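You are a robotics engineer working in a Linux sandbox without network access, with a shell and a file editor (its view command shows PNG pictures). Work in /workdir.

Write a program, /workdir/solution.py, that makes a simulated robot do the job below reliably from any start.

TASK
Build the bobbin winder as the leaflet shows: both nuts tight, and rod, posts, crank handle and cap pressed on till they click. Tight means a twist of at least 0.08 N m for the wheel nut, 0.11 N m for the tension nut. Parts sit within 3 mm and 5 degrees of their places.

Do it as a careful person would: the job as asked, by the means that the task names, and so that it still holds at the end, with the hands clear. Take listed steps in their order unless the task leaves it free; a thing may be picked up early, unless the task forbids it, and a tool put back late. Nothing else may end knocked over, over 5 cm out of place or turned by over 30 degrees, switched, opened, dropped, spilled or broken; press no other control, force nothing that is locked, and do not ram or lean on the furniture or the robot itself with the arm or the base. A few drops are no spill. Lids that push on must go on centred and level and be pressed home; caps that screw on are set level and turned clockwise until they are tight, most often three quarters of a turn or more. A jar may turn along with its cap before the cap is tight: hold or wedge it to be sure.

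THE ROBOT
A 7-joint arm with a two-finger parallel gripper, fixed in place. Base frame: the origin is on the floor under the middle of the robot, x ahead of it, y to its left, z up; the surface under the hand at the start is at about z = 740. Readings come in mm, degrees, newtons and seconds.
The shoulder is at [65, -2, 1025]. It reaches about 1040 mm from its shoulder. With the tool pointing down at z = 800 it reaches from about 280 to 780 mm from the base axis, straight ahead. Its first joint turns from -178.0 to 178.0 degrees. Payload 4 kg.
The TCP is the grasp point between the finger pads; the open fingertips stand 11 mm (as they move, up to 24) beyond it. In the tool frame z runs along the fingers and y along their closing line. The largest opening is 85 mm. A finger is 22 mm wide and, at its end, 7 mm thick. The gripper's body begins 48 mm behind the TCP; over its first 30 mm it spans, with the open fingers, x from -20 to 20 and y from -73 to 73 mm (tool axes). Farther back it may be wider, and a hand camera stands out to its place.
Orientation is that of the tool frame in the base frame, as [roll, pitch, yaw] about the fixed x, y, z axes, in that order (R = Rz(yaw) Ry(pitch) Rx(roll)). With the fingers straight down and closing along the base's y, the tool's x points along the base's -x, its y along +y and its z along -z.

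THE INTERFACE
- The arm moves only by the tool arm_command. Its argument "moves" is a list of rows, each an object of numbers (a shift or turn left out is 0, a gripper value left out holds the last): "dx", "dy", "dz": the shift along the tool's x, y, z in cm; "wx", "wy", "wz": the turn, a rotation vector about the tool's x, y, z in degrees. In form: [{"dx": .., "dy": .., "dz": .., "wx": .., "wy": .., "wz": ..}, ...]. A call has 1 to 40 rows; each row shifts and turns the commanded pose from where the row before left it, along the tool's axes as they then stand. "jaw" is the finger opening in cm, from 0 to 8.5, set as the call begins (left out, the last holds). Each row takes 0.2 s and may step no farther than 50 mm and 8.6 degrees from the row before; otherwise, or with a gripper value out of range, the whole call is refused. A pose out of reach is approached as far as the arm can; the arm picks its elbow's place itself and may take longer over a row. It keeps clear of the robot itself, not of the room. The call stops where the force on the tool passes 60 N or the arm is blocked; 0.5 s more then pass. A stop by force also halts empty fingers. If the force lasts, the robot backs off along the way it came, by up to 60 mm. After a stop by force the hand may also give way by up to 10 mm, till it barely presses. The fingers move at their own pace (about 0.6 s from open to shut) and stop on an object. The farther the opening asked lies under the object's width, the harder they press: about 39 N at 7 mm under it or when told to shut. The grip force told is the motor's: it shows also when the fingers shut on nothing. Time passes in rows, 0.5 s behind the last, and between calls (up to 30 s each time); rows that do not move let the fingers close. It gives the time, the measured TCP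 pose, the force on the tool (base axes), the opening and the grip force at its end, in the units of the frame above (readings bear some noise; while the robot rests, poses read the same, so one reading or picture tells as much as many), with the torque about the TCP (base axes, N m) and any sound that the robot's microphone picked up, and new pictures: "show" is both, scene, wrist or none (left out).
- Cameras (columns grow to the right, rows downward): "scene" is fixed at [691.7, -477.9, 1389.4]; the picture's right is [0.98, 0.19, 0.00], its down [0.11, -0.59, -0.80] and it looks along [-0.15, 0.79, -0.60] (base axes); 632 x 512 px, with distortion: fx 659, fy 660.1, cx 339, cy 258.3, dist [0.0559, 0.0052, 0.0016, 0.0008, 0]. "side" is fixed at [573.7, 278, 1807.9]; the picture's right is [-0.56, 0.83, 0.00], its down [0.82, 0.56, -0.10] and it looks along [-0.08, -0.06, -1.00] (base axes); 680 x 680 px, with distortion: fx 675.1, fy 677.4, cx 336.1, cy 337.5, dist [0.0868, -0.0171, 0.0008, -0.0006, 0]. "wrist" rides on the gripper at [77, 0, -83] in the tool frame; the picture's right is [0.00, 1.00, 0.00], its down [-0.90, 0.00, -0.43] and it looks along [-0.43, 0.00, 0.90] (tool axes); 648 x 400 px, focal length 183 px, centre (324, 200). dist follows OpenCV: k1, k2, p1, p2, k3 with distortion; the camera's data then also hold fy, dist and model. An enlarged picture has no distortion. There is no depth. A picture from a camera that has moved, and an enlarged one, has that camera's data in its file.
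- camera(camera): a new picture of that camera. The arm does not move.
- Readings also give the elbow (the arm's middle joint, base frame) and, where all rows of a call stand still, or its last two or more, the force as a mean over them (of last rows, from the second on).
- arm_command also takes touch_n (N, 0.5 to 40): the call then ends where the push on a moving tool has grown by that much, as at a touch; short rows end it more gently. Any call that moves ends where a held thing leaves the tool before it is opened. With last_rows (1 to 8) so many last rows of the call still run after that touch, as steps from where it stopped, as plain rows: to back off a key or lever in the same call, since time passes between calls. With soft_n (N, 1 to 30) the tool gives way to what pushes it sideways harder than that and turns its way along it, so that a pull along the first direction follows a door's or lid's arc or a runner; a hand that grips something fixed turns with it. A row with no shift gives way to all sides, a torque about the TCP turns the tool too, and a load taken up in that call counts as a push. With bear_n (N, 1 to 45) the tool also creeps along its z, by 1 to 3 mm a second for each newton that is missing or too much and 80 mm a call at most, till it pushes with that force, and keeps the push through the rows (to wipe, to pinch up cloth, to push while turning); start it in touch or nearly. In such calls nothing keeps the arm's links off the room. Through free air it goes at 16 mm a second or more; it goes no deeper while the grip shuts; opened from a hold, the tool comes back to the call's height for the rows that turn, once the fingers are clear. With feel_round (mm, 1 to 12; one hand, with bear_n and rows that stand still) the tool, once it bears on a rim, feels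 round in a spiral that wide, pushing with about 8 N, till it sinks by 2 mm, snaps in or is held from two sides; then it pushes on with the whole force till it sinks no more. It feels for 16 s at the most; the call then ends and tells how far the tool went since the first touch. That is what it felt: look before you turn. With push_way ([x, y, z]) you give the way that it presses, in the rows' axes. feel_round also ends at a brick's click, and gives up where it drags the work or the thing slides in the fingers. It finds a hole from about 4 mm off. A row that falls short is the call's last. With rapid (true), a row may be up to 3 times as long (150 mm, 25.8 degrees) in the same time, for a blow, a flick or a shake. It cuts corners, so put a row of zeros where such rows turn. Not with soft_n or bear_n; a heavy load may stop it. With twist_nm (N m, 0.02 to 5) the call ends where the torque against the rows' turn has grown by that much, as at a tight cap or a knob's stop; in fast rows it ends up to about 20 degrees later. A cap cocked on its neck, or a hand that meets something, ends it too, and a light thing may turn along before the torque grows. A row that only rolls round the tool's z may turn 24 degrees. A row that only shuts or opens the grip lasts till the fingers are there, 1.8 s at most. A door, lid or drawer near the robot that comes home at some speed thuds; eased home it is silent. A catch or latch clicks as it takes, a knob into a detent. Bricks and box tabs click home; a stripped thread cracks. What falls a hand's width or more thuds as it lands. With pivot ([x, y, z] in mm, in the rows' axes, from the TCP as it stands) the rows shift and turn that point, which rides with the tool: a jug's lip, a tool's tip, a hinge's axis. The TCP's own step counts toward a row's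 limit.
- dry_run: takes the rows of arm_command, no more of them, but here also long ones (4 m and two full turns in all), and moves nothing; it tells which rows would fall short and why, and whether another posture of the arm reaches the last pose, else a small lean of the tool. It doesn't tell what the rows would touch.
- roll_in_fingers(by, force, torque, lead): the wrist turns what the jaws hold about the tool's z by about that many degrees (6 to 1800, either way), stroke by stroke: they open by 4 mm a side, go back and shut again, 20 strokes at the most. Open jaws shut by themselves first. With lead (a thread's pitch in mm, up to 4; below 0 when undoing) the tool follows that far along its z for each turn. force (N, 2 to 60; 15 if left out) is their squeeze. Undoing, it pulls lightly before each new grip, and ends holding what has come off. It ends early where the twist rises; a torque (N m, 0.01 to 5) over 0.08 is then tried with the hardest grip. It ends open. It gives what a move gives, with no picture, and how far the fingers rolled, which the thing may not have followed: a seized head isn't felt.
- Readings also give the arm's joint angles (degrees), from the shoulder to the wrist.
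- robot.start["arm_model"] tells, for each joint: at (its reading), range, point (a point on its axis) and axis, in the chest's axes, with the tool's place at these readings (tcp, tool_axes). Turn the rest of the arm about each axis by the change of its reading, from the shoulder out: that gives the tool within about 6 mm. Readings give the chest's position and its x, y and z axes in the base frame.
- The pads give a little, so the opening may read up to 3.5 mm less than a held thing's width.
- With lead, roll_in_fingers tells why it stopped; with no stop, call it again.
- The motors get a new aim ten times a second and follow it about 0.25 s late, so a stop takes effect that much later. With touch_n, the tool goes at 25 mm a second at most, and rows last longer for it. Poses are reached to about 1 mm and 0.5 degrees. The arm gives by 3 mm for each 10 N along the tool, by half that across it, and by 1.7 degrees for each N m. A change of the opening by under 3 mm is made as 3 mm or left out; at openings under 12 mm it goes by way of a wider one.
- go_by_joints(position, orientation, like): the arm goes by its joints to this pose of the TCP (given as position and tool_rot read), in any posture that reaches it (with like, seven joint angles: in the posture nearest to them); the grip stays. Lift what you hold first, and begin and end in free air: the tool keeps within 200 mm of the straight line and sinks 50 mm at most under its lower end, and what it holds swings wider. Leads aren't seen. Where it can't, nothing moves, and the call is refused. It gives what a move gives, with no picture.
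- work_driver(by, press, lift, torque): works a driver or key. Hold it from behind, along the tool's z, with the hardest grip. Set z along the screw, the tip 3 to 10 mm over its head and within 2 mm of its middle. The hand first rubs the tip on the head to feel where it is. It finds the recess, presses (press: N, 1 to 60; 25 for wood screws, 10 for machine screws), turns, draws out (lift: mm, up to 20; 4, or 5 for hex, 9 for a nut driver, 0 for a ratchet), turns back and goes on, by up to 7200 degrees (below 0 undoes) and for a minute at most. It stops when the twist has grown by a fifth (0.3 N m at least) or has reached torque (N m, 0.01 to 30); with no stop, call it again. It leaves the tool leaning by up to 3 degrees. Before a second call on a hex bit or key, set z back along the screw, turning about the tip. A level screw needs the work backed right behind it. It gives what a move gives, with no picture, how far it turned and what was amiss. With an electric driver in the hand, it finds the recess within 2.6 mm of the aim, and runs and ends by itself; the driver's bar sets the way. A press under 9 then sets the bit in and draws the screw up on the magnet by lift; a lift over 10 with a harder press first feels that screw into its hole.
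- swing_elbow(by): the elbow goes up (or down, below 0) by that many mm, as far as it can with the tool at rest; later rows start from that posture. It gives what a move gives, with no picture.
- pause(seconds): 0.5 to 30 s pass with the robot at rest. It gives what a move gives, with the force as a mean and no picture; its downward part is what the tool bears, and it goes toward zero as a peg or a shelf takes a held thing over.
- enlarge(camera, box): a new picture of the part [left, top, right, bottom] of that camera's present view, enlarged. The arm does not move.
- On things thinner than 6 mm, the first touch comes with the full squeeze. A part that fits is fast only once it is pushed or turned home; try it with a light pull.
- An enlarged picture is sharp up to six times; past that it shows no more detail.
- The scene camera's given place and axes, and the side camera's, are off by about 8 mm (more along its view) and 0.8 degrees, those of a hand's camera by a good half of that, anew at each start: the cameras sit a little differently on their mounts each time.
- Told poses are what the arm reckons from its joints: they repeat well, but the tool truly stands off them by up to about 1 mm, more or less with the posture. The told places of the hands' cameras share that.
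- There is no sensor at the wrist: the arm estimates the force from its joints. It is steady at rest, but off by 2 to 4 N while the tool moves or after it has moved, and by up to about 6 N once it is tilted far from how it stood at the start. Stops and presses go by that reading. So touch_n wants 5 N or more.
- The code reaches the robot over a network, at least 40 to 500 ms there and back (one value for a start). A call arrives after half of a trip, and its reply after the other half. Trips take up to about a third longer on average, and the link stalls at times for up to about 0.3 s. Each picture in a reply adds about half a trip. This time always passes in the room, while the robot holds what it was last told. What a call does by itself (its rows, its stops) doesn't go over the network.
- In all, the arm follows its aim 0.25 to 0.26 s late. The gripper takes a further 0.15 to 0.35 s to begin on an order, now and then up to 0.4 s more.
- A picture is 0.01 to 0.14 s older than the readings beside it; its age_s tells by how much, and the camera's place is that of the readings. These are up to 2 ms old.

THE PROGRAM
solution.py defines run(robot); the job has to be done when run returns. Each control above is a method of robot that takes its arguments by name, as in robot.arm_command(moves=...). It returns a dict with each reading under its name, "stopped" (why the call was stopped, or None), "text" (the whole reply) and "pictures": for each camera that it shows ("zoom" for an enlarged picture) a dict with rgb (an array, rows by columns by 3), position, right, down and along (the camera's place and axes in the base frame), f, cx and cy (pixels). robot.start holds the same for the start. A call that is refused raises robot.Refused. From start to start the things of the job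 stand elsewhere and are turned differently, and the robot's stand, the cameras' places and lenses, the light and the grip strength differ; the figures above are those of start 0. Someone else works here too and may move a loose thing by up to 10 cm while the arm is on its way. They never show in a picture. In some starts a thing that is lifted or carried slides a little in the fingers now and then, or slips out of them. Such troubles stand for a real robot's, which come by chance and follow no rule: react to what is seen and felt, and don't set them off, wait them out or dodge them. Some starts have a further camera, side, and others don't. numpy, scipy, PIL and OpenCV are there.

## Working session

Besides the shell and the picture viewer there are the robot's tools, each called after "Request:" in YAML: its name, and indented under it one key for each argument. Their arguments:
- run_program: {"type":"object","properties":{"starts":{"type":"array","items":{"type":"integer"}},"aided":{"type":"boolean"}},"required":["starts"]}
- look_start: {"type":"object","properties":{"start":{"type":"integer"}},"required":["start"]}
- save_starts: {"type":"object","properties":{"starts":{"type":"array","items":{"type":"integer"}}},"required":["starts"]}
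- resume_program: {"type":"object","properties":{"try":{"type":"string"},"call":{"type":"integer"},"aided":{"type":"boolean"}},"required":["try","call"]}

Start 0 reads:
t: 0.0
position: [203.4, 409.6, 1021.4]
tool_rot: [179.9, 0.0, -179.8]
ft_force: [0.0, 0.0, 0.0]
moment: [0.0, 0.0, 0.0]
grip_width: 85.2
gripper_force: 0.0
joint angles: [70.4, 18.5, -0.1, 88.8, 0.0, 72.7, 109.6]
elbow: [109.8, 124.0, 1424.0]
chest position: [-0.1, 0.2, 1024.9]
chest axes: [[1.0, 0.0, 0.0], [0.0, 1.0, 0.0], [0.0, 0.0, 1.0]]
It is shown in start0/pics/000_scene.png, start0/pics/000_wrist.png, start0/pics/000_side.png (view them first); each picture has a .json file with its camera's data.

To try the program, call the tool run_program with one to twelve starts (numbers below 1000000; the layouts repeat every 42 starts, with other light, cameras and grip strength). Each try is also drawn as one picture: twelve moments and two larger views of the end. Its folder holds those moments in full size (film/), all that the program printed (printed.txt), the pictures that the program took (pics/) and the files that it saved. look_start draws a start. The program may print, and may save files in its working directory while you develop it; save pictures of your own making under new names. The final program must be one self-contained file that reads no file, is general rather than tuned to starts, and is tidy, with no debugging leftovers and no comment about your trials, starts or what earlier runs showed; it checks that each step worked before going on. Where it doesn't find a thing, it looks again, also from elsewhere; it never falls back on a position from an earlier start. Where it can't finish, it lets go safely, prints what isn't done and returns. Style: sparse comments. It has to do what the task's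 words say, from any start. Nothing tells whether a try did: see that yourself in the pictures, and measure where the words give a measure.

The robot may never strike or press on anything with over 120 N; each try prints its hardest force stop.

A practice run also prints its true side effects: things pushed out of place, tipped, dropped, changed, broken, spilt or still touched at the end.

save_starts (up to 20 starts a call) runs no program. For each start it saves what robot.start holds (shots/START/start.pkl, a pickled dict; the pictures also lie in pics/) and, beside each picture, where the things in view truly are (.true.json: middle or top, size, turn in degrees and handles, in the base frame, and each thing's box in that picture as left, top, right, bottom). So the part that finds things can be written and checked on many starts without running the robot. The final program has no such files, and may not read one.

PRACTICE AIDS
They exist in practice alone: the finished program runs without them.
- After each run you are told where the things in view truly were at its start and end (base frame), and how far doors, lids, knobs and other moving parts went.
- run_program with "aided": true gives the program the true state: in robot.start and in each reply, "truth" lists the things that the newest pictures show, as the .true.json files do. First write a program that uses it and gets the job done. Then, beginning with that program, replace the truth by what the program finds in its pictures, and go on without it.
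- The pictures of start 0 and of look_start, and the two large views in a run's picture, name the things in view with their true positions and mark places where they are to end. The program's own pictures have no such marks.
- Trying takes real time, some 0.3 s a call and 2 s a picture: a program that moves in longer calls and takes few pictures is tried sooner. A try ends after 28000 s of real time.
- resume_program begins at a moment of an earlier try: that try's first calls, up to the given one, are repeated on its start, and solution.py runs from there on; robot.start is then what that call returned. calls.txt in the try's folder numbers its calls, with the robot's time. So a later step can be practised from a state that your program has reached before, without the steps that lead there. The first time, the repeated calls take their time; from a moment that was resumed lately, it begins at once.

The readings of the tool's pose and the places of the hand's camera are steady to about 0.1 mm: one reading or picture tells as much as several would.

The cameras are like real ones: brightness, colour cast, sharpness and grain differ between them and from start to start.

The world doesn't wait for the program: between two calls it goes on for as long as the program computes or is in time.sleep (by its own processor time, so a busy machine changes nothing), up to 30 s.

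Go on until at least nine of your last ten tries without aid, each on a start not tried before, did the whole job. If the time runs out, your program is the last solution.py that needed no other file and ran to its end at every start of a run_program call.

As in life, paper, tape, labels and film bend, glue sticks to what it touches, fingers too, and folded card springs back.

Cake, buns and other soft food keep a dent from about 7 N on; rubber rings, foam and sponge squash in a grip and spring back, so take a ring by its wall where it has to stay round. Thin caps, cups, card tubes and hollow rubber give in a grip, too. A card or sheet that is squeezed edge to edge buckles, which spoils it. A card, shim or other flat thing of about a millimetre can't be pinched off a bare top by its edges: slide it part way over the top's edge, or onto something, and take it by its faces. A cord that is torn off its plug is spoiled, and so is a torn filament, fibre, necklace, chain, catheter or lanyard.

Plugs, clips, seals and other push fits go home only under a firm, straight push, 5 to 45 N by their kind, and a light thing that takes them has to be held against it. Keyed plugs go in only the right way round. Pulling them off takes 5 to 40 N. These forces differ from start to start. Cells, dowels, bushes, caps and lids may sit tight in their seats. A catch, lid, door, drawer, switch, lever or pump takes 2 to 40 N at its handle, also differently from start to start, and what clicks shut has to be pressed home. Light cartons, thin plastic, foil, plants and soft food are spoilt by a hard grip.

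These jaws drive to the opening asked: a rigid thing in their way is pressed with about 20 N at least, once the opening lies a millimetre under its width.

```bash
cd /workdir && ls -laR . | head -50 && cat start0/pics/*.json && nproc && free -g && python3 -c "import cv2, scipy, numpy; print(cv2.__version__, scipy.__version__, numpy.__version__)"
```

```text
.:
total 16
drwxr-xr-x  4 agent agent 4096 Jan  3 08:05 .
drwxr-xr-x 22 root  root  4096 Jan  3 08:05 ..
drwxr-xr-x  2 agent agent 4096 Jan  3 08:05 pics
drwxr-xr-x  3 agent agent 4096 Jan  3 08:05 start0

./pics:
total 8
drwxr-xr-x 2 agent agent 4096 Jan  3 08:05 .
drwxr-xr-x 4 agent agent 4096 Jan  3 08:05 ..

./start0:
total 12
drwxr-xr-x 3 agent agent 4096 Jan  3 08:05 .
drwxr-xr-x 4 agent agent 4096 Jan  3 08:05 ..
drwxr-xr-x 2 agent agent 4096 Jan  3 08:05 pics

./start0/pics:
total 1436
drwxr-xr-x 2 agent agent   4096 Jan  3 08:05 .
drwxr-xr-x 3 agent agent   4096 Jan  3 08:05 ..
-rw-r--r-- 1 agent agent    270 Jan  1  1970 000_scene.json
-rw-r--r-- 1 agent agent 431131 Jan  1  1970 000_scene.png
-rw-r--r-- 1 agent agent    275 Jan  1  1970 000_side.json
-rw-r--r-- 1 agent agent 609314 Jan  1  1970 000_side.png
-rw-r--r-- 1 agent agent    192 Jan  1  1970 000_wrist.json
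-rw-r--r-- 1 agent agent 403667 Jan  1  1970 000_wrist.png
{"position": [691.7, -477.9, 1389.4], "right": [0.9823, 0.1871, 0.0], "down": [0.112, -0.5881, -0.801], "along": [-0.1498, 0.7869, -0.5986], "f": 659.0, "cx": 339.0, "cy": 258.3, "fy": 660.1, "dist": [0.0559, 0.0052, 0.0016, 0.0008, 0], "model": "radial", "age_s": 0.07}{"position": [573.7, 278.0, 1807.9], "right": [-0.5625, 0.8268, 0.0], "down": [0.8228, 0.5598, -0.0986], "along": [-0.0815, -0.0554, -0.9951], "f": 675.1, "cx": 336.1, "cy": 337.5, "fy": 677.4, "dist": [0.0868, -0.0171, 0.0008, -0.0006, 0], "model": "radial", "age_s": 0.098}{"position": [126.5, 409.0, 1104.0], "right": [-0.0035, 1.0, 0.0026], "down": [0.9026, 0.002, 0.4304], "along": [0.4304, 0.0038, -0.9026], "f": 183.3, "cx": 324.0, "cy": 200.0, "age_s": 0.035}2
               total        used        free      shared  buff/cache   available
Mem:               3           0           3           0           0           3
Swap:              0           0           0
4.12.0 1.16.1 2.3.5
```

View /workdir/start0/pics/000_scene.png

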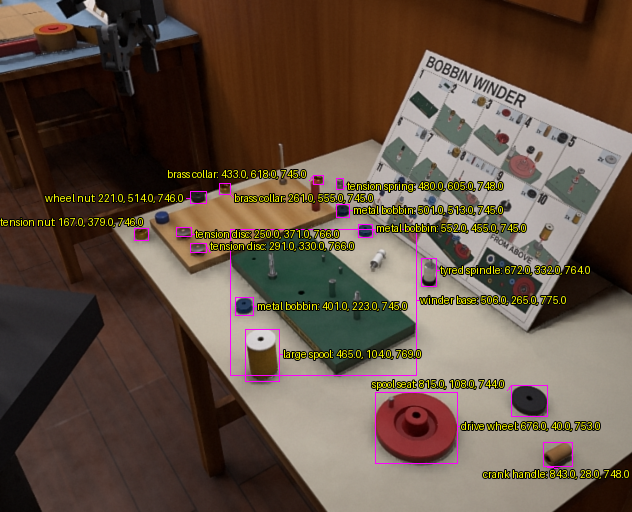

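View /workdir/start0/pics/000_wrist.png

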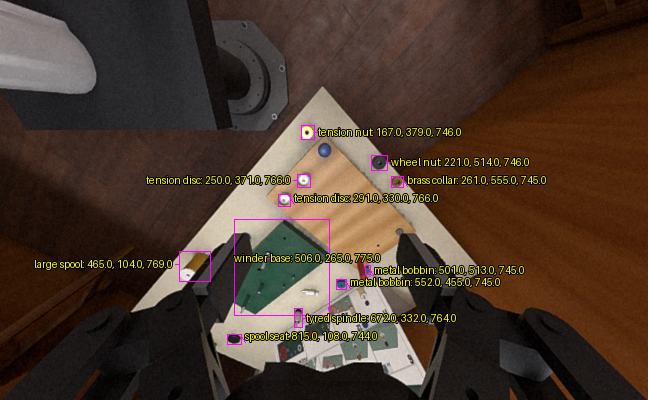

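View /workdir/start0/pics/000_side.png

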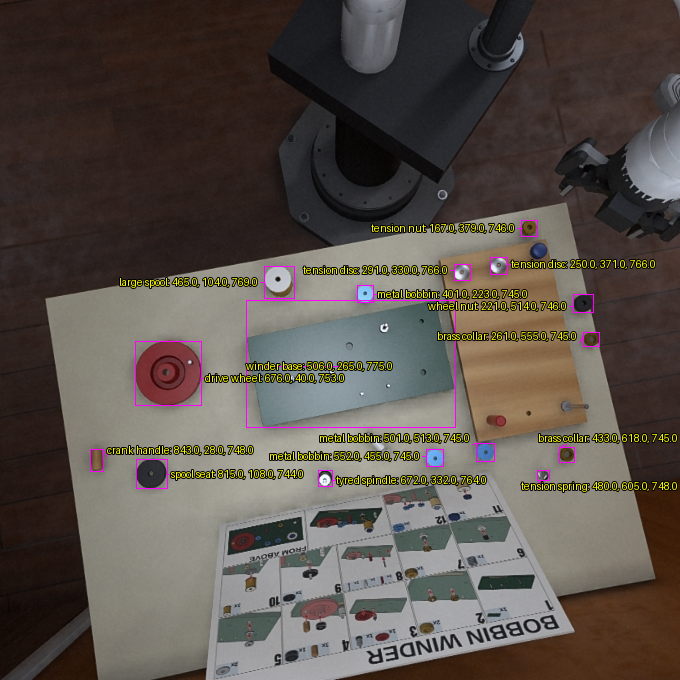

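Request:
save_starts:
  starts: [0,1,2,3,4,5,6,7,8,9,10,11,12,13,14,15,16,17,18,19]

```text
shots/0: start.pkl, pics/000_scene.true.json, pics/000_wrist.true.json, pics/000_side.true.json
shots/1: start.pkl, pics/000_scene.true.json, pics/000_wrist.true.json, pics/000_side.true.json
shots/2: start.pkl, pics/000_scene.true.json, pics/000_wrist.true.json, pics/000_side.true.json
shots/3: start.pkl, pics/000_scene.true.json, pics/000_wrist.true.json, pics/000_side.true.json
shots/4: start.pkl, pics/000_scene.true.json, pics/000_wrist.true.json, pics/000_side.true.json
shots/5: start.pkl, pics/000_scene.true.json, pics/000_wrist.true.json, pics/000_side.true.json
shots/6: start.pkl, pics/000_scene.true.json, pics/000_wrist.true.json, pics/000_side.true.json
shots/7: start.pkl, pics/000_scene.true.json, pics/000_wrist.true.json, pics/000_side.true.json
shots/8: start.pkl, pics/000_scene.true.json, pics/000_wrist.true.json, pics/000_side.true.json
shots/9: start.pkl, pics/000_scene.true.json, pics/000_wrist.true.json, pics/000_side.true.json
shots/10: start.pkl, pics/000_scene.true.json, pics/000_wrist.true.json, pics/000_side.true.json
shots/11: start.pkl, pics/000_scene.true.json, pics/000_wrist.true.json, pics/000_side.true.json
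shots/12: start.pkl, pics/000_scene.true.json, pics/000_wrist.true.json, pics/000_side.true.json
shots/13: start.pkl, pics/000_scene.true.json, pics/000_wrist.true.json, pics/000_side.true.json
shots/14: start.pkl, pics/000_scene.true.json, pics/000_wrist.true.json, pics/000_side.true.json
shots/15: start.pkl, pics/000_scene.true.json, pics/000_wrist.true.json, pics/000_side.true.json
shots/16: start.pkl, pics/000_scene.true.json, pics/000_wrist.true.json, pics/000_side.true.json
shots/17: start.pkl, pics/000_scene.true.json, pics/000_wrist.true.json, pics/000_side.true.json
shots/18: start.pkl, pics/000_scene.true.json, pics/000_wrist.true.json, pics/000_side.true.json
shots/19: start.pkl, pics/000_scene.true.json, pics/000_wrist.true.json, pics/000_side.true.json
```

```bash
cd /workdir && cat > solution.py <<'EOF'
import pickle
def run(robot):
    s = robot.start
    print({k:v for k,v in s.items() if k not in ('pictures',)})
    r = robot.enlarge(camera='scene', box=[360,40,632,340])
    print(r['text'])
    for k,p in r['pictures'].items():
        print(k, {a:(b if a!='rgb' else b.shape) for a,b in p.items()})
    for box in ([400,60,505,145],[470,80,575,165],[527,120,632,205],[370,125,475,210],[440,160,545,245],[490,180,595,265],[360,160,465,245],[420,210,525,295],[470,235,575,320]):
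        robot.enlarge(camera='scene', box=box)
    r = robot.enlarge(camera='side', box=[200,470,580,680])
    r = robot.enlarge(camera='side', box=[235,290,465,440])
    r = robot.enlarge(camera='scene', box=[220,220,430,390])
    r = robot.enlarge(camera='scene', box=[120,130,390,290])
EOF
```

```text
(no output)
```

Request:
run_program:
  starts: [0]
  aided: true

```text
start 0: the program ran to its end; ended at 2 s after 14 calls; force stops 0; side effects: none; picture: runs/002_start0/film.png
truly, at the start (base frame, mm): winder base middle [506.0, 265.0, 775.0], turned -44.0 degrees; brass collar middle [433.0, 618.0, 745.0], turned -44.0 degrees; brass collar middle [261.0, 555.0, 745.0], turned -46.0 degrees; drive wheel middle [676.0, 40.0, 753.0], turned 147.0 degrees; tyred spindle middle [672.0, 332.0, 764.0], turned -86.0 degrees; tension disc middle [250.0, 371.0, 766.0], turned -45.0 degrees; tension disc middle [291.0, 330.0, 766.0], turned -45.0 degrees; tension spring middle [480.0, 605.0, 748.0], turned 87.0 degrees; spool seat middle [815.0, 108.0, 744.0], turned 121.0 degrees; large spool middle [465.0, 104.0, 769.0], turned 38.0 degrees; metal bobbin middle [552.0, 455.0, 745.0], turned -151.0 degrees; metal bobbin middle [401.0, 223.0, 745.0], turned 117.0 degrees; metal bobbin middle [501.0, 513.0, 745.0], turned -55.0 degrees; wheel nut middle [221.0, 514.0, 746.0], turned 57.0 degrees; crank handle middle [843.0, 28.0, 748.0], turned 40.0 degrees; tension nut middle [167.0, 379.0, 746.0], turned -67.0 degrees
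truly, at the end (base frame, mm): winder base middle [506.0, 265.0, 775.0], turned -44.0 degrees; brass collar middle [433.0, 618.0, 745.0], turned -44.0 degrees; brass collar middle [261.0, 555.0, 745.0], turned -46.0 degrees; drive wheel middle [676.0, 40.0, 753.0], turned 147.0 degrees; tyred spindle middle [672.0, 332.0, 764.0], turned -86.0 degrees; tension disc middle [250.0, 371.0, 766.0], turned -45.0 degrees; tension disc middle [291.0, 330.0, 766.0], turned -45.0 degrees; tension spring middle [480.0, 605.0, 748.0], turned 87.0 degrees; spool seat middle [815.0, 108.0, 744.0], turned 121.0 degrees; large spool middle [465.0, 104.0, 769.0], turned 38.0 degrees; metal bobbin middle [552.0, 455.0, 745.0], turned -151.0 degrees; metal bobbin middle [401.0, 223.0, 745.0], turned 117.0 degrees; metal bobbin middle [501.0, 513.0, 745.0], turned -55.0 degrees; wheel nut middle [221.0, 514.0, 746.0], turned 57.0 degrees; crank handle middle [843.0, 28.0, 748.0], turned 40.0 degrees; tension nut middle [167.0, 379.0, 746.0], turned -67.0 degrees
, 25.0, 5.0], 'yaw': -45.0, 'tilt': 0, 'foot_top_z': [764.0, 769.0]}, {'name': 'tension disc', 'centre': [291.0, 330.0, 766.0], 'size': [25.0, 25.0, 5.0], 'yaw': -45.0, 'tilt': 0, 'foot_top_z': [764.0, 769.0]}, {'name': 'tension spring', 'centre': [480.0, 605.0, 748.0], 'size': [14.0, 14.0, 16.0], 'yaw': 87.0, 'tilt': 0, 'foot_top_z': [740.0, 756.0]}, {'name': 'spool seat', 'centre': [815.0, 108.0, 744.0], 'size': [44.0, 44.0, 9.0], 'yaw': 121.0, 'tilt': 0, 'foot_top_z': [740.0, 749.0]}, {'name': 'large spool', 'centre': [465.0, 104.0, 769.0], 'size': [40.0, 40.0, 58.0], 'yaw': 38.0, 'tilt': 0, 'foot_top_z': [740.0, 798.0]}, {'name': 'metal bobbin', 'centre': [552.0, 455.0, 745.0], 'size': [25.0, 25.0, 11.0], 'yaw': -151.0, 'tilt':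 0, 'foot_top_z': [740.0, 751.0]}, {'name': 'metal bobbin', 'centre': [401.0, 223.0, 745.0], 'size': [25.0, 25.0, 11.0], 'yaw': 117.0, 'tilt': 0, 'foot_top_z': [740.0, 751.0]}, {'name': 'metal bobbin', 'centre': [501.0, 513.0, 745.0], 'size': [25.0, 25.0, 11.0], 'yaw': -55.0, 'tilt': 0, 'foot_top_z': [740.0, 751.0]}, {'name': 'wheel nut', 'centre': [221.0, 514.0, 746.0], 'size': [26.0, 26.0, 13.0], 'yaw': 57.0, 'tilt': 0, 'foot_top_z': [740.0, 753.0]}, {'name': 'crank handle', 'centre': [843.0, 28.0, 748.0], 'size': [16.0, 16.0, 32.0], 'yaw': 40.0, 'tilt': 90, 'foot_top_z': [740.0, 756.0]}, {'name': 'tension nut', 'centre': [167.0, 379.0, 746.0], 'size': [22.0, 22.0, 13.0], 'yaw': -67.0, 'tilt': 0, 'foot_top_z': [740.0, 753.0]}], 'arm_model': {'at': [70.43, 18.45, -0.12, 88.76, 0.0, 72.69, 109.64], 'range': [[-175.0, 175.0], [-126.0, 126.0], [-175.0, 175.0], [2.0, 145.0], [-175.0, 175.0], [-117.0, 117.0], [-175.0, 175.0]], 'point': [[60.0, 0.0, -128.4], [65.1, -1.8, 0.0], [93.4, 58.8, 199.6], [109.7, 123.7, 399.1], [170.0, 313.5, 337.5], [203.5, 409.0, 306.1], [203.3, 409.4, 138.7]], 'axis': [[0.0, 0.0, 1.0], [-0.9422, 0.335, 0.0], [-0.106, -0.2982, -0.9486], [-0.9429, 0.3332, 0.0007], [-0.3181, -0.9007, 0.2959], [-0.9429, 0.3331, 0.0006], [0.0, -0.0019, 1.0]], 'slides': [False, False, False, False, False, False, False], 'tcp': [203.3, 409.6, -3.4], 'tool_axes': [[-1.0, -0.0032, 0.0], [-0.0032, 1.0, 0.0019], [0.0, 0.0019, -1.0]]}}
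1.71 times; it has an f, cx and cy of its own
zoom {'position': array([ 691.7, -477.9, 1389.4]), 'right': array([0.9823, 0.1871, 0.    ]), 'down': array([ 0.112 , -0.5881, -0.801 ]), 'along': array([-0.1498,  0.7869, -0.5986]), 'f': 1127.9, 'cx': 56.9, 'cy': 371.2, 'age_s': 0.073, 'rgb': (511, 632, 3)}
```

```bash
cd /workdir && ls -R runs/002_start0 | head -60; cat runs/002_start0/calls.txt; head -c 3000 runs/002_start0/printed.txt; echo; cat shots/0/pics/000_side.true.json
```

```text
runs/002_start0:
calls.txt
film
film.png
pics
printed.txt
solution.py

runs/002_start0/film:
00_0s.png
01_0s.png
02_0s.png
03_0s.png
04_0s.png
05_0s.png
06_2s.png
07_2s.png
08_2s.png
09_2s.png
10_2s.png
11_2s.png

runs/002_start0/pics:
000_scene.json
000_scene.png
000_side.json
000_side.png
000_wrist.json
000_wrist.png
001_zoom.json
001_zoom.png
002_zoom.json
002_zoom.png
003_zoom.json
003_zoom.png
004_zoom.json
004_zoom.png
005_zoom.json
005_zoom.png
006_zoom.json
006_zoom.png
007_zoom.json
007_zoom.png
008_zoom.json
008_zoom.png
009_zoom.json
009_zoom.png
010_zoom.json
010_zoom.png
011_zoom.json
011_zoom.png
012_zoom.json
012_zoom.png
013_zoom.json
013_zoom.png
014_zoom.json
014_zoom.png
1 0.1 s enlarge
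2 0.2 s enlarge
3 0.3 s enlarge
4 0.4 s enlarge
5 0.5 s enlarge
6 0.6 s enlarge
7 0.7 s enlarge
8 0.8 s enlarge
9 0.9 s enlarge
10 1.0 s enlarge
11 1.1 s enlarge
12 1.2 s enlarge
13 1.3 s enlarge
14 1.4 s enlarge
{'stopped': None, 'text': 't: 0.0\nposition: [203.4, 409.6, 1021.4]\ntool_rot: [179.9, 0.0, -179.8]\nft_force: [0.0, 0.0, 0.0]\nmoment: [0.0, 0.0, 0.0]\ngrip_width: 85.2\ngripper_force: 0.0\njoint angles: [70.4, 18.5, -0.1, 88.8, 0.0, 72.7, 109.6]\nelbow: [109.8, 124.0, 1424.0]\nchest position: [-0.1, 0.2, 1024.9]\nchest axes: [[1.0, 0.0, 0.0], [0.0, 1.0, 0.0], [0.0, 0.0, 1.0]]', 't': 0.0, 'position': [203.4, 409.6, 1021.4], 'tool_rot': [179.9, 0.0, -179.8], 'ft_force': [0.0, 0.0, 0.0], 'moment': [0.0, 0.0, 0.0], 'grip_width': 85.2, 'gripper_force': 0.0, 'joint angles': [70.4, 18.5, -0.1, 88.8, 0.0, 72.7, 109.6], 'elbow': [109.8, 124.0, 1424.0], 'chest position': [-0.1, 0.2, 1024.9], 'chest axes': [[1.0, 0.0, 0.0], [0.0, 1.0, 0.0], [0.0, 0.0, 1.0]], 'truth': [{'name': 'winder base', 'centre': [506.0, 265.0, 775.0], 'size': [300.0, 140.0, 70.0], 'yaw': -44.0, 'tilt': 0, 'foot_top_z': [740.0, 810.0]}, {'name': 'brass collar', 'centre': [433.0, 618.0, 745.0], 'size': [21.0, 21.0, 10.0], 'yaw': -44.0, 'tilt': 0, 'foot_top_z': [740.0, 750.0]}, {'name': 'brass collar', 'centre': [261.0, 555.0, 745.0], 'size': [21.0, 21.0, 10.0], 'yaw': -46.0, 'tilt': 0, 'foot_top_z': [740.0, 750.0]}, {'name': 'drive wheel', 'centre': [676.0, 40.0, 753.0], 'size': [100.0, 100.0, 26.0], 'yaw': 147.0, 'tilt': 0, 'foot_top_z': [740.0, 766.0]}, {'name': 'tyred spindle', 'centre': [672.0, 332.0, 764.0], 'size': [23.0, 23.0, 48.0], 'yaw': -86.0, 'tilt': 0, 'foot_top_z': [740.0, 788.0]}, {'name': 'tension disc', 'centre': [250.0, 371.0, 766.0], 'size': [25.0, 25.0, 5.0], 'yaw': -45.0, 'tilt':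 0, 'foot_top_z': [764.0, 769.0]}, {'name': 'tension disc', 'centre': [291.0, 330.0, 766.0], 'size': [25.0, 25.0, 5.0], 'yaw': -45.0, 'tilt': 0, 'foot_top_z': [764.0, 769.0]}, {'name': 'tension spring', 'centre': [480.0, 605.0, 748.0], 'size': [14.0, 14.0, 16.0], 'yaw': 87.0, 'tilt': 0, 'foot_top_z': [740.0, 756.0]}, {'name': 'spool seat', 'centre': [815.0, 108.0, 744.0], 'size': [44.0, 44.0, 9.0], 'yaw': 121.0, 'tilt': 0, 'foot_top_z': [740.0, 749.0]}, {'name': 'large spool', 'centre': [465.0, 104.0, 769.0], 'size': [40.0, 40.0, 58.0], 'yaw': 38.0, 'tilt': 0, 'foot_top_z': [740.0, 798.0]}, {'name': 'metal bobbin', 'centre': [552.0, 455.0, 745.0], 'size': [25.0, 25.0, 11.0], 'yaw': -151.0, 'tilt': 0, 'foot_top_z': [740.0, 751.0]}, {'name': 'metal bobbin', 'centre': [401.0, 223.0, 745.0], 'size': [25.0, 25.0, 11.0], 'yaw': 117.0, 'tilt': 0, 'foot_top_z': [740.0, 751.0]}, {'name': 'metal bobbin', 'centre': [501.0, 513.0, 745.0], 'size': [25.0, 25.0, 11.0], 'yaw': -55.0, 'tilt': 0, 'foot_top_z': [740.0, 751.0]}, {'name': 'wheel nut', 'centre': [221.0, 514.0, 746.0], 'size': [26.0, 26.0, 13.0], 'yaw': 57.0, 'tilt': 0, 'foot_top_z': [740.0, 753.0]}, {'name': 'crank handle', 'centre': [843.0, 28.0, 748.0], 'size': [16.0, 16.0, 32.0], 'yaw': 40.0, 'tilt': 90, 'foot_top_z': [740.0, 756.0]}, {'name': 'tension nut', 'centre': [167.0, 379.0, 746.0], 'size': [22.0, 22.0, 13.0], 'yaw': -67.0, 'tilt': 0
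{"time_s": 0.0, "things": [{"name": "winder base", "centre": [506.0, 265.0, 775.0], "size": [300.0, 140.0, 70.0], "yaw": -44.0, "tilt": 0, "foot_top_z": [740.0, 810.0], "box": [246, 300, 455, 427]}, {"name": "brass collar", "centre": [433.0, 618.0, 745.0], "size": [21.0, 21.0, 10.0], "yaw": -44.0, "tilt": 0, "foot_top_z": [740.0, 750.0], "box": [559, 447, 574, 462]}, {"name": "brass collar", "centre": [261.0, 555.0, 745.0], "size": [21.0, 21.0, 10.0], "yaw": -46.0, "tilt": 0, "foot_top_z": [740.0, 750.0], "box": [583, 332, 599, 346]}, {"name": "drive wheel", "centre": [676.0, 40.0, 753.0], "size": [100.0, 100.0, 26.0], "yaw": 147.0, "tilt": 0, "foot_top_z": [740.0, 766.0], "box": [135, 341, 201, 405]}, {"name": "tyred spindle", "centre": [672.0, 332.0, 764.0], "size": [23.0, 23.0, 48.0], "yaw": -86.0, "tilt": 0, "foot_top_z": [740.0, 788.0], "box": [318, 470, 332, 486]}, {"name": "tension disc", "centre": [250.0, 371.0, 766.0], "size": [25.0, 25.0, 5.0], "yaw": -45.0, "tilt": 0, "foot_top_z": [764.0, 769.0], "box": [490, 257, 507, 274]}, {"name": "tension disc", "centre": [291.0, 330.0, 766.0], "size": [25.0, 25.0, 5.0], "yaw": -45.0, "tilt": 0, "foot_top_z": [764.0, 769.0], "box": [454, 264, 470, 280]}, {"name": "tension spring", "centre": [480.0, 605.0, 748.0], "size": [14.0, 14.0, 16.0], "yaw": 87.0, "tilt": 0, "foot_top_z": [740.0, 756.0], "box": [537, 470, 549, 480]}, {"name": "spool seat", "centre": [815.0, 108.0, 744.0], "size": [44.0, 44.0, 9.0], "yaw": 121.0, "tilt": 0, "foot_top_z": [740.0, 749.0], "box": [136, 459, 167, 488]}, {"name": "large spool", "centre": [465.0, 104.0, 769.0], "size": [40.0, 40.0, 58.0], "yaw": 38.0, "tilt": 0, "foot_top_z": [740.0, 798.0], "box": [264, 266, 294, 298]}, {"name": "metal bobbin", "centre": [552.0, 455.0, 745.0], "size": [25.0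, 25.0, 11.0], "yaw": -151.0, "tilt": 0, "foot_top_z": [740.0, 751.0], "box": [426, 449, 443, 466]}, {"name": "metal bobbin", "centre": [401.0, 223.0, 745.0], "size": [25.0, 25.0, 11.0], "yaw": 117.0, "tilt": 0, "foot_top_z": [740.0, 751.0], "box": [357, 285, 373, 302]}, {"name": "metal bobbin", "centre": [501.0, 513.0, 745.0], "size": [25.0, 25.0, 11.0], "yaw": -55.0, "tilt": 0, "foot_top_z": [740.0, 751.0], "box": [476, 443, 494, 461]}, {"name": "wheel nut", "centre": [221.0, 514.0, 746.0], "size": [26.0, 26.0, 13.0], "yaw": 57.0, "tilt": 0, "foot_top_z": [740.0, 753.0], "box": [573, 294, 593, 312]}, {"name": "crank handle", "centre": [843.0, 28.0, 748.0], "size": [16.0, 16.0, 32.0], "yaw": 40.0, "tilt": 90, "foot_top_z": [740.0, 756.0], "box": [90, 449, 103, 471]}, {"name": "tension nut", "centre": [167.0, 379.0, 746.0], "size": [22.0, 22.0, 13.0], "yaw": -67.0, "tilt": 0, "foot_top_z": [740.0, 753.0], "box": [521, 220, 537, 236]}]}
```

View /workdir/runs/002_start0/pics/001_zoom.png

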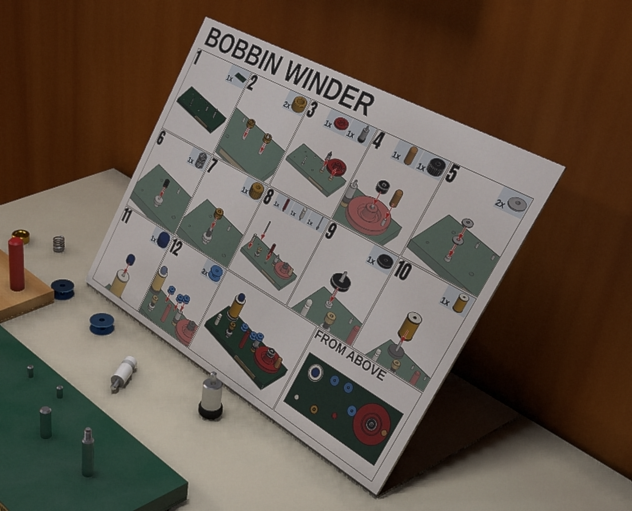

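View /workdir/runs/002_start0/pics/002_zoom.png

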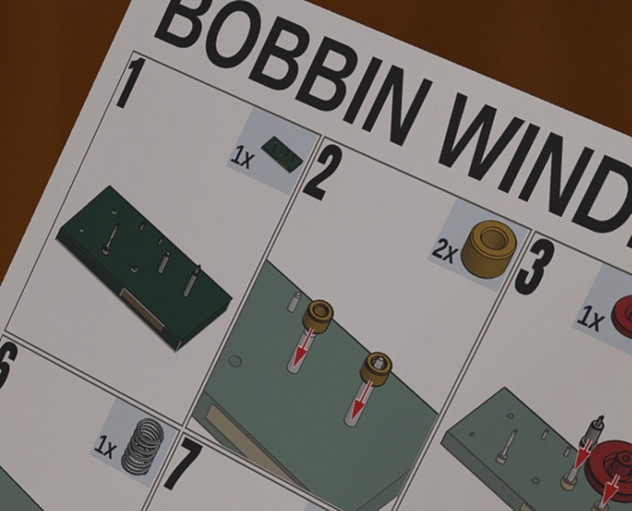

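View /workdir/runs/002_start0/pics/013_zoom.png

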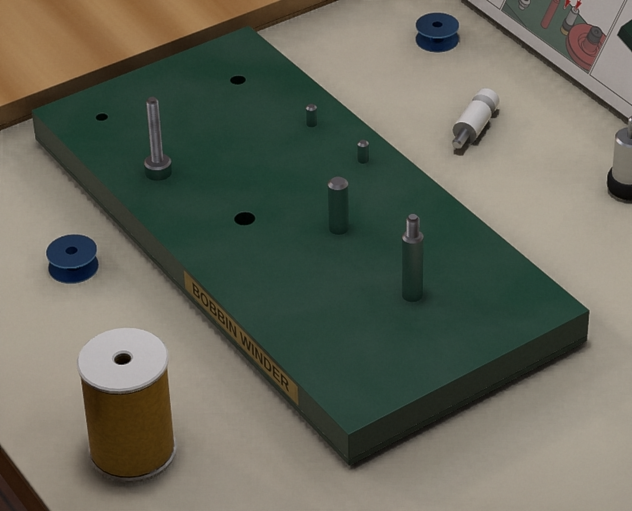

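View /workdir/runs/002_start0/pics/014_zoom.png

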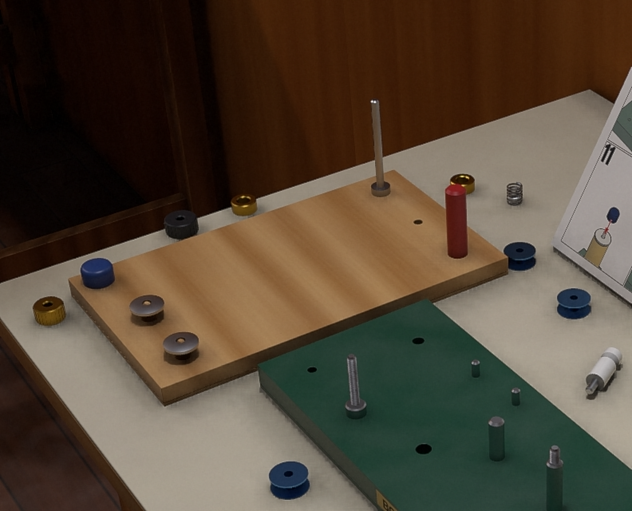

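```bash
cd /workdir && cat > solution.py <<'EOF'
def run(robot):
    for y in range(40,330,60):
        for x in range(355,560,58):
            robot.enlarge(camera='scene', box=[x,y,min(x+103,632),y+83])
EOF
mkdir -p dev && python3 - <<'EOF'
from PIL import Image
ims=[Image.open(f'/workdir/shots/{i}/pics/000_scene.png') for i in range(12)]
print([i.size for i in ims])
W=Image.new('RGB',(640*3,512*2))
for k in range(6):
    W.paste(ims[k+1],((k%3)*640,(k//3)*512))
W.save('/workdir/dev/m1.png')
EOF
ls shots/*/pics | head -40
```

```text
[(632, 512), (632, 512), (632, 512), (632, 512), (632, 512), (632, 512), (632, 512), (632, 512), (632, 512), (632, 512), (632, 512), (632, 512)]
shots/0/pics:
000_scene.json
000_scene.png
000_scene.true.json
000_side.json
000_side.png
000_side.true.json
000_wrist.json
000_wrist.png
000_wrist.true.json

shots/1/pics:
000_scene.json
000_scene.png
000_scene.true.json
000_side.json
000_side.png
000_side.true.json
000_wrist.json
000_wrist.png
000_wrist.true.json

shots/10/pics:
000_scene.json
000_scene.png
000_scene.true.json
000_side.json
000_side.png
000_side.true.json
000_wrist.json
000_wrist.png
000_wrist.true.json

shots/11/pics:
000_scene.json
000_scene.png
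000_scene.true.json
000_side.json
000_side.png
000_side.true.json
```

Request:
run_program:
  starts: [0]

```text
start 0: the program ran to its end; ended at 2 s after 20 calls; force stops 0; side effects: none; picture: runs/003_start0/film.png
truly, at the start (base frame, mm): winder base middle [506.0, 265.0, 775.0], turned -44.0 degrees; brass collar middle [433.0, 618.0, 745.0], turned -44.0 degrees; brass collar middle [261.0, 555.0, 745.0], turned -46.0 degrees; drive wheel middle [676.0, 40.0, 753.0], turned 147.0 degrees; tyred spindle middle [672.0, 332.0, 764.0], turned -86.0 degrees; tension disc middle [250.0, 371.0, 766.0], turned -45.0 degrees; tension disc middle [291.0, 330.0, 766.0], turned -45.0 degrees; tension spring middle [480.0, 605.0, 748.0], turned 87.0 degrees; spool seat middle [815.0, 108.0, 744.0], turned 121.0 degrees; large spool middle [465.0, 104.0, 769.0], turned 38.0 degrees; metal bobbin middle [552.0, 455.0, 745.0], turned -151.0 degrees; metal bobbin middle [401.0, 223.0, 745.0], turned 117.0 degrees; metal bobbin middle [501.0, 513.0, 745.0], turned -55.0 degrees; wheel nut middle [221.0, 514.0, 746.0], turned 57.0 degrees; crank handle middle [843.0, 28.0, 748.0], turned 40.0 degrees; tension nut middle [167.0, 379.0, 746.0], turned -67.0 degrees
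truly, at the end (base frame, mm): winder base middle [506.0, 265.0, 775.0], turned -44.0 degrees; brass collar middle [433.0, 618.0, 745.0], turned -44.0 degrees; brass collar middle [261.0, 555.0, 745.0], turned -46.0 degrees; drive wheel middle [676.0, 40.0, 753.0], turned 147.0 degrees; tyred spindle middle [672.0, 332.0, 764.0], turned -86.0 degrees; tension disc middle [250.0, 371.0, 766.0], turned -45.0 degrees; tension disc middle [291.0, 330.0, 766.0], turned -45.0 degrees; tension spring middle [480.0, 605.0, 748.0], turned 87.0 degrees; spool seat middle [815.0, 108.0, 744.0], turned 121.0 degrees; large spool middle [465.0, 104.0, 769.0], turned 38.0 degrees; metal bobbin middle [552.0, 455.0, 745.0], turned -151.0 degrees; metal bobbin middle [401.0, 223.0, 745.0], turned 117.0 degrees; metal bobbin middle [501.0, 513.0, 745.0], turned -55.0 degrees; wheel nut middle [221.0, 514.0, 746.0], turned 57.0 degrees; crank handle middle [843.0, 28.0, 748.0], turned 40.0 degrees; tension nut middle [167.0, 379.0, 746.0], turned -67.0 degrees
```

View /workdir/dev/m1.png

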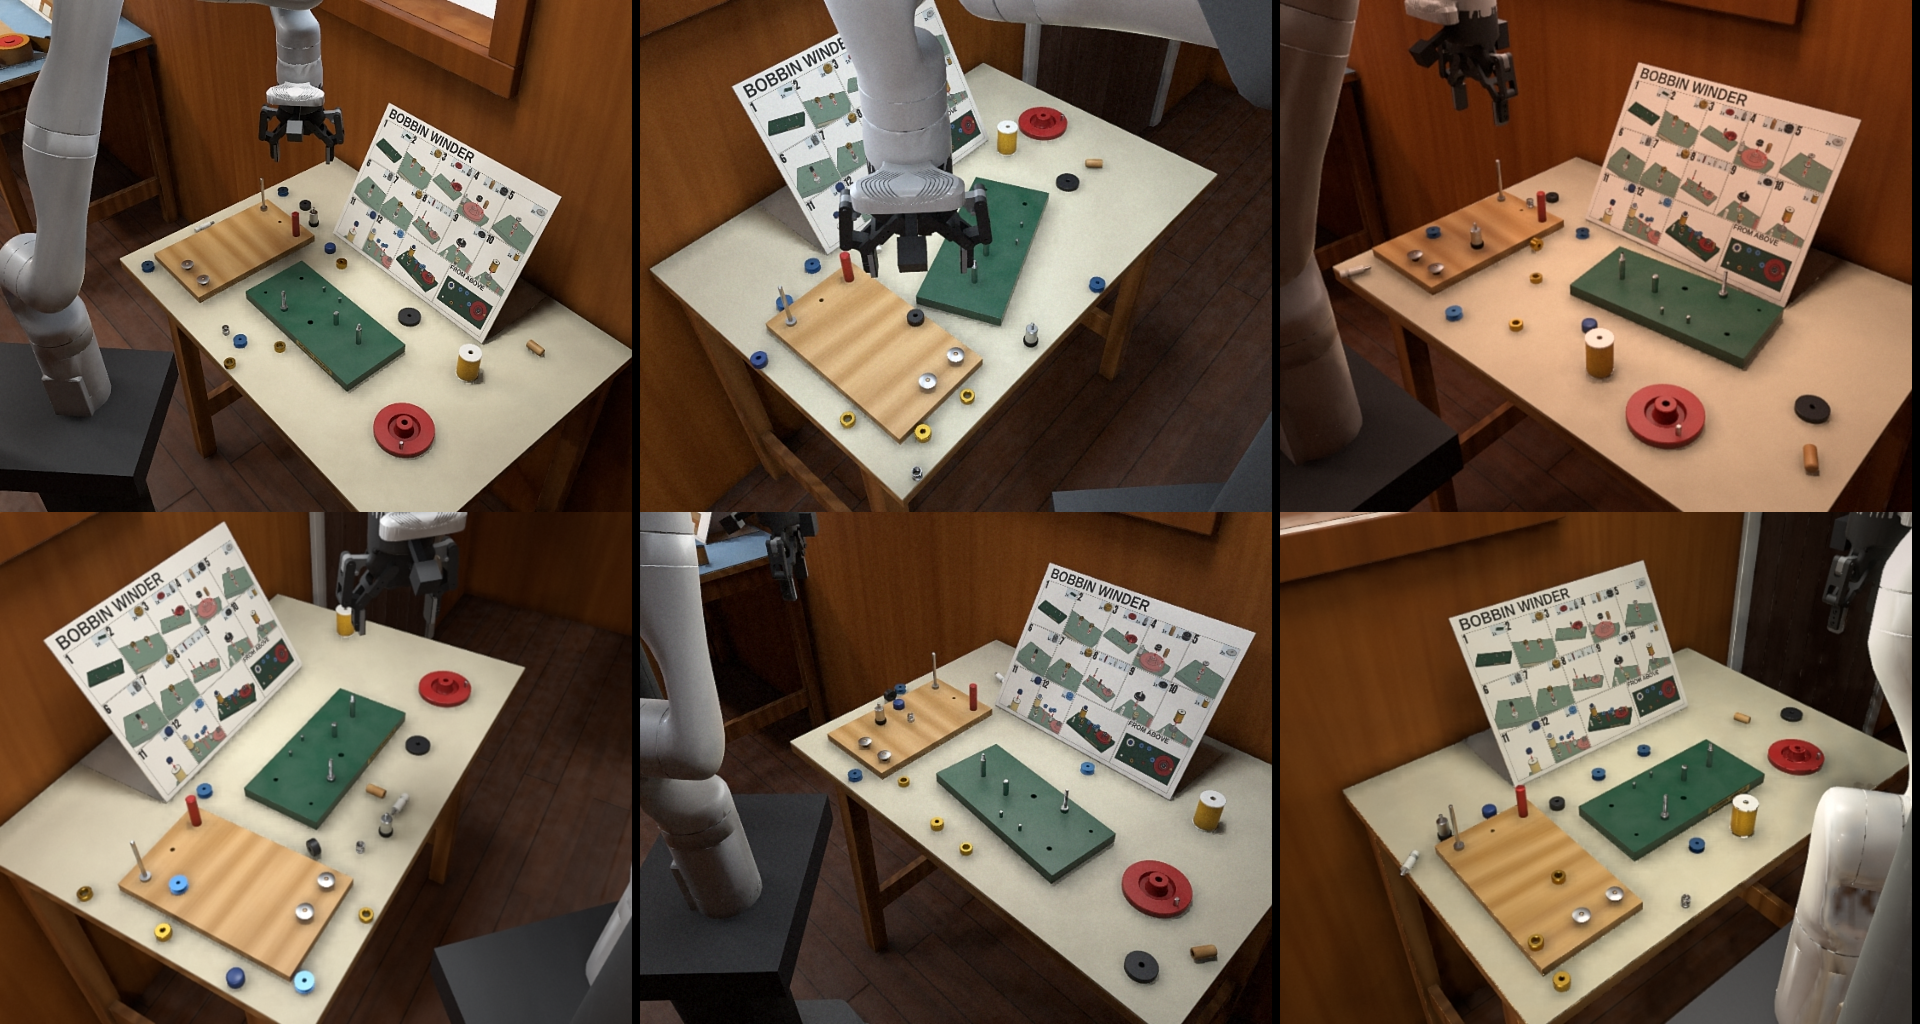

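```bash
cd /workdir && cat > dev/leaf.py <<'EOF'
import cv2, json, numpy as np, glob
j=json.load(open('runs/002_start0/pics/001_zoom.json'))
c=np.array([[205,17],[565,167],[378,496],[87,283]],float)
n=(c-[j['cx'],j['cy']])/j['f']
W,H=2400,1700
Hm=cv2.getPerspectiveTransform(np.float32([[0,0],[W,0],[W,H],[0,H]]),np.float32(n))
acc=np.zeros((H,W,3));ws=np.zeros((H,W,1))
for f in sorted(glob.glob('runs/003_start0/pics/*zoom.png')):
    im=cv2.imread(f).astype(np.float32);j=json.load(open(f[:-3]+'json'))
    K=np.array([[j['f'],0,j['cx']],[0,j['f'],j['cy']],[0,0,1]])
    w=np.outer(np.hanning(im.shape[0]),np.hanning(im.shape[1])).astype(np.float32)**4+1e-12
    a=cv2.warpPerspective(im,K@Hm,(W,H),flags=cv2.WARP_INVERSE_MAP|cv2.INTER_CUBIC)
    b=cv2.warpPerspective(w,K@Hm,(W,H),flags=cv2.WARP_INVERSE_MAP)[...,None]
    acc+=a*b;ws+=b
o=np.clip(acc/(ws+1e-20)*1.7,0,255).astype(np.uint8)
cv2.imwrite('dev/leaf.png',o[200:])
EOF
python3 dev/leaf.py
```

```text
(no output)
```

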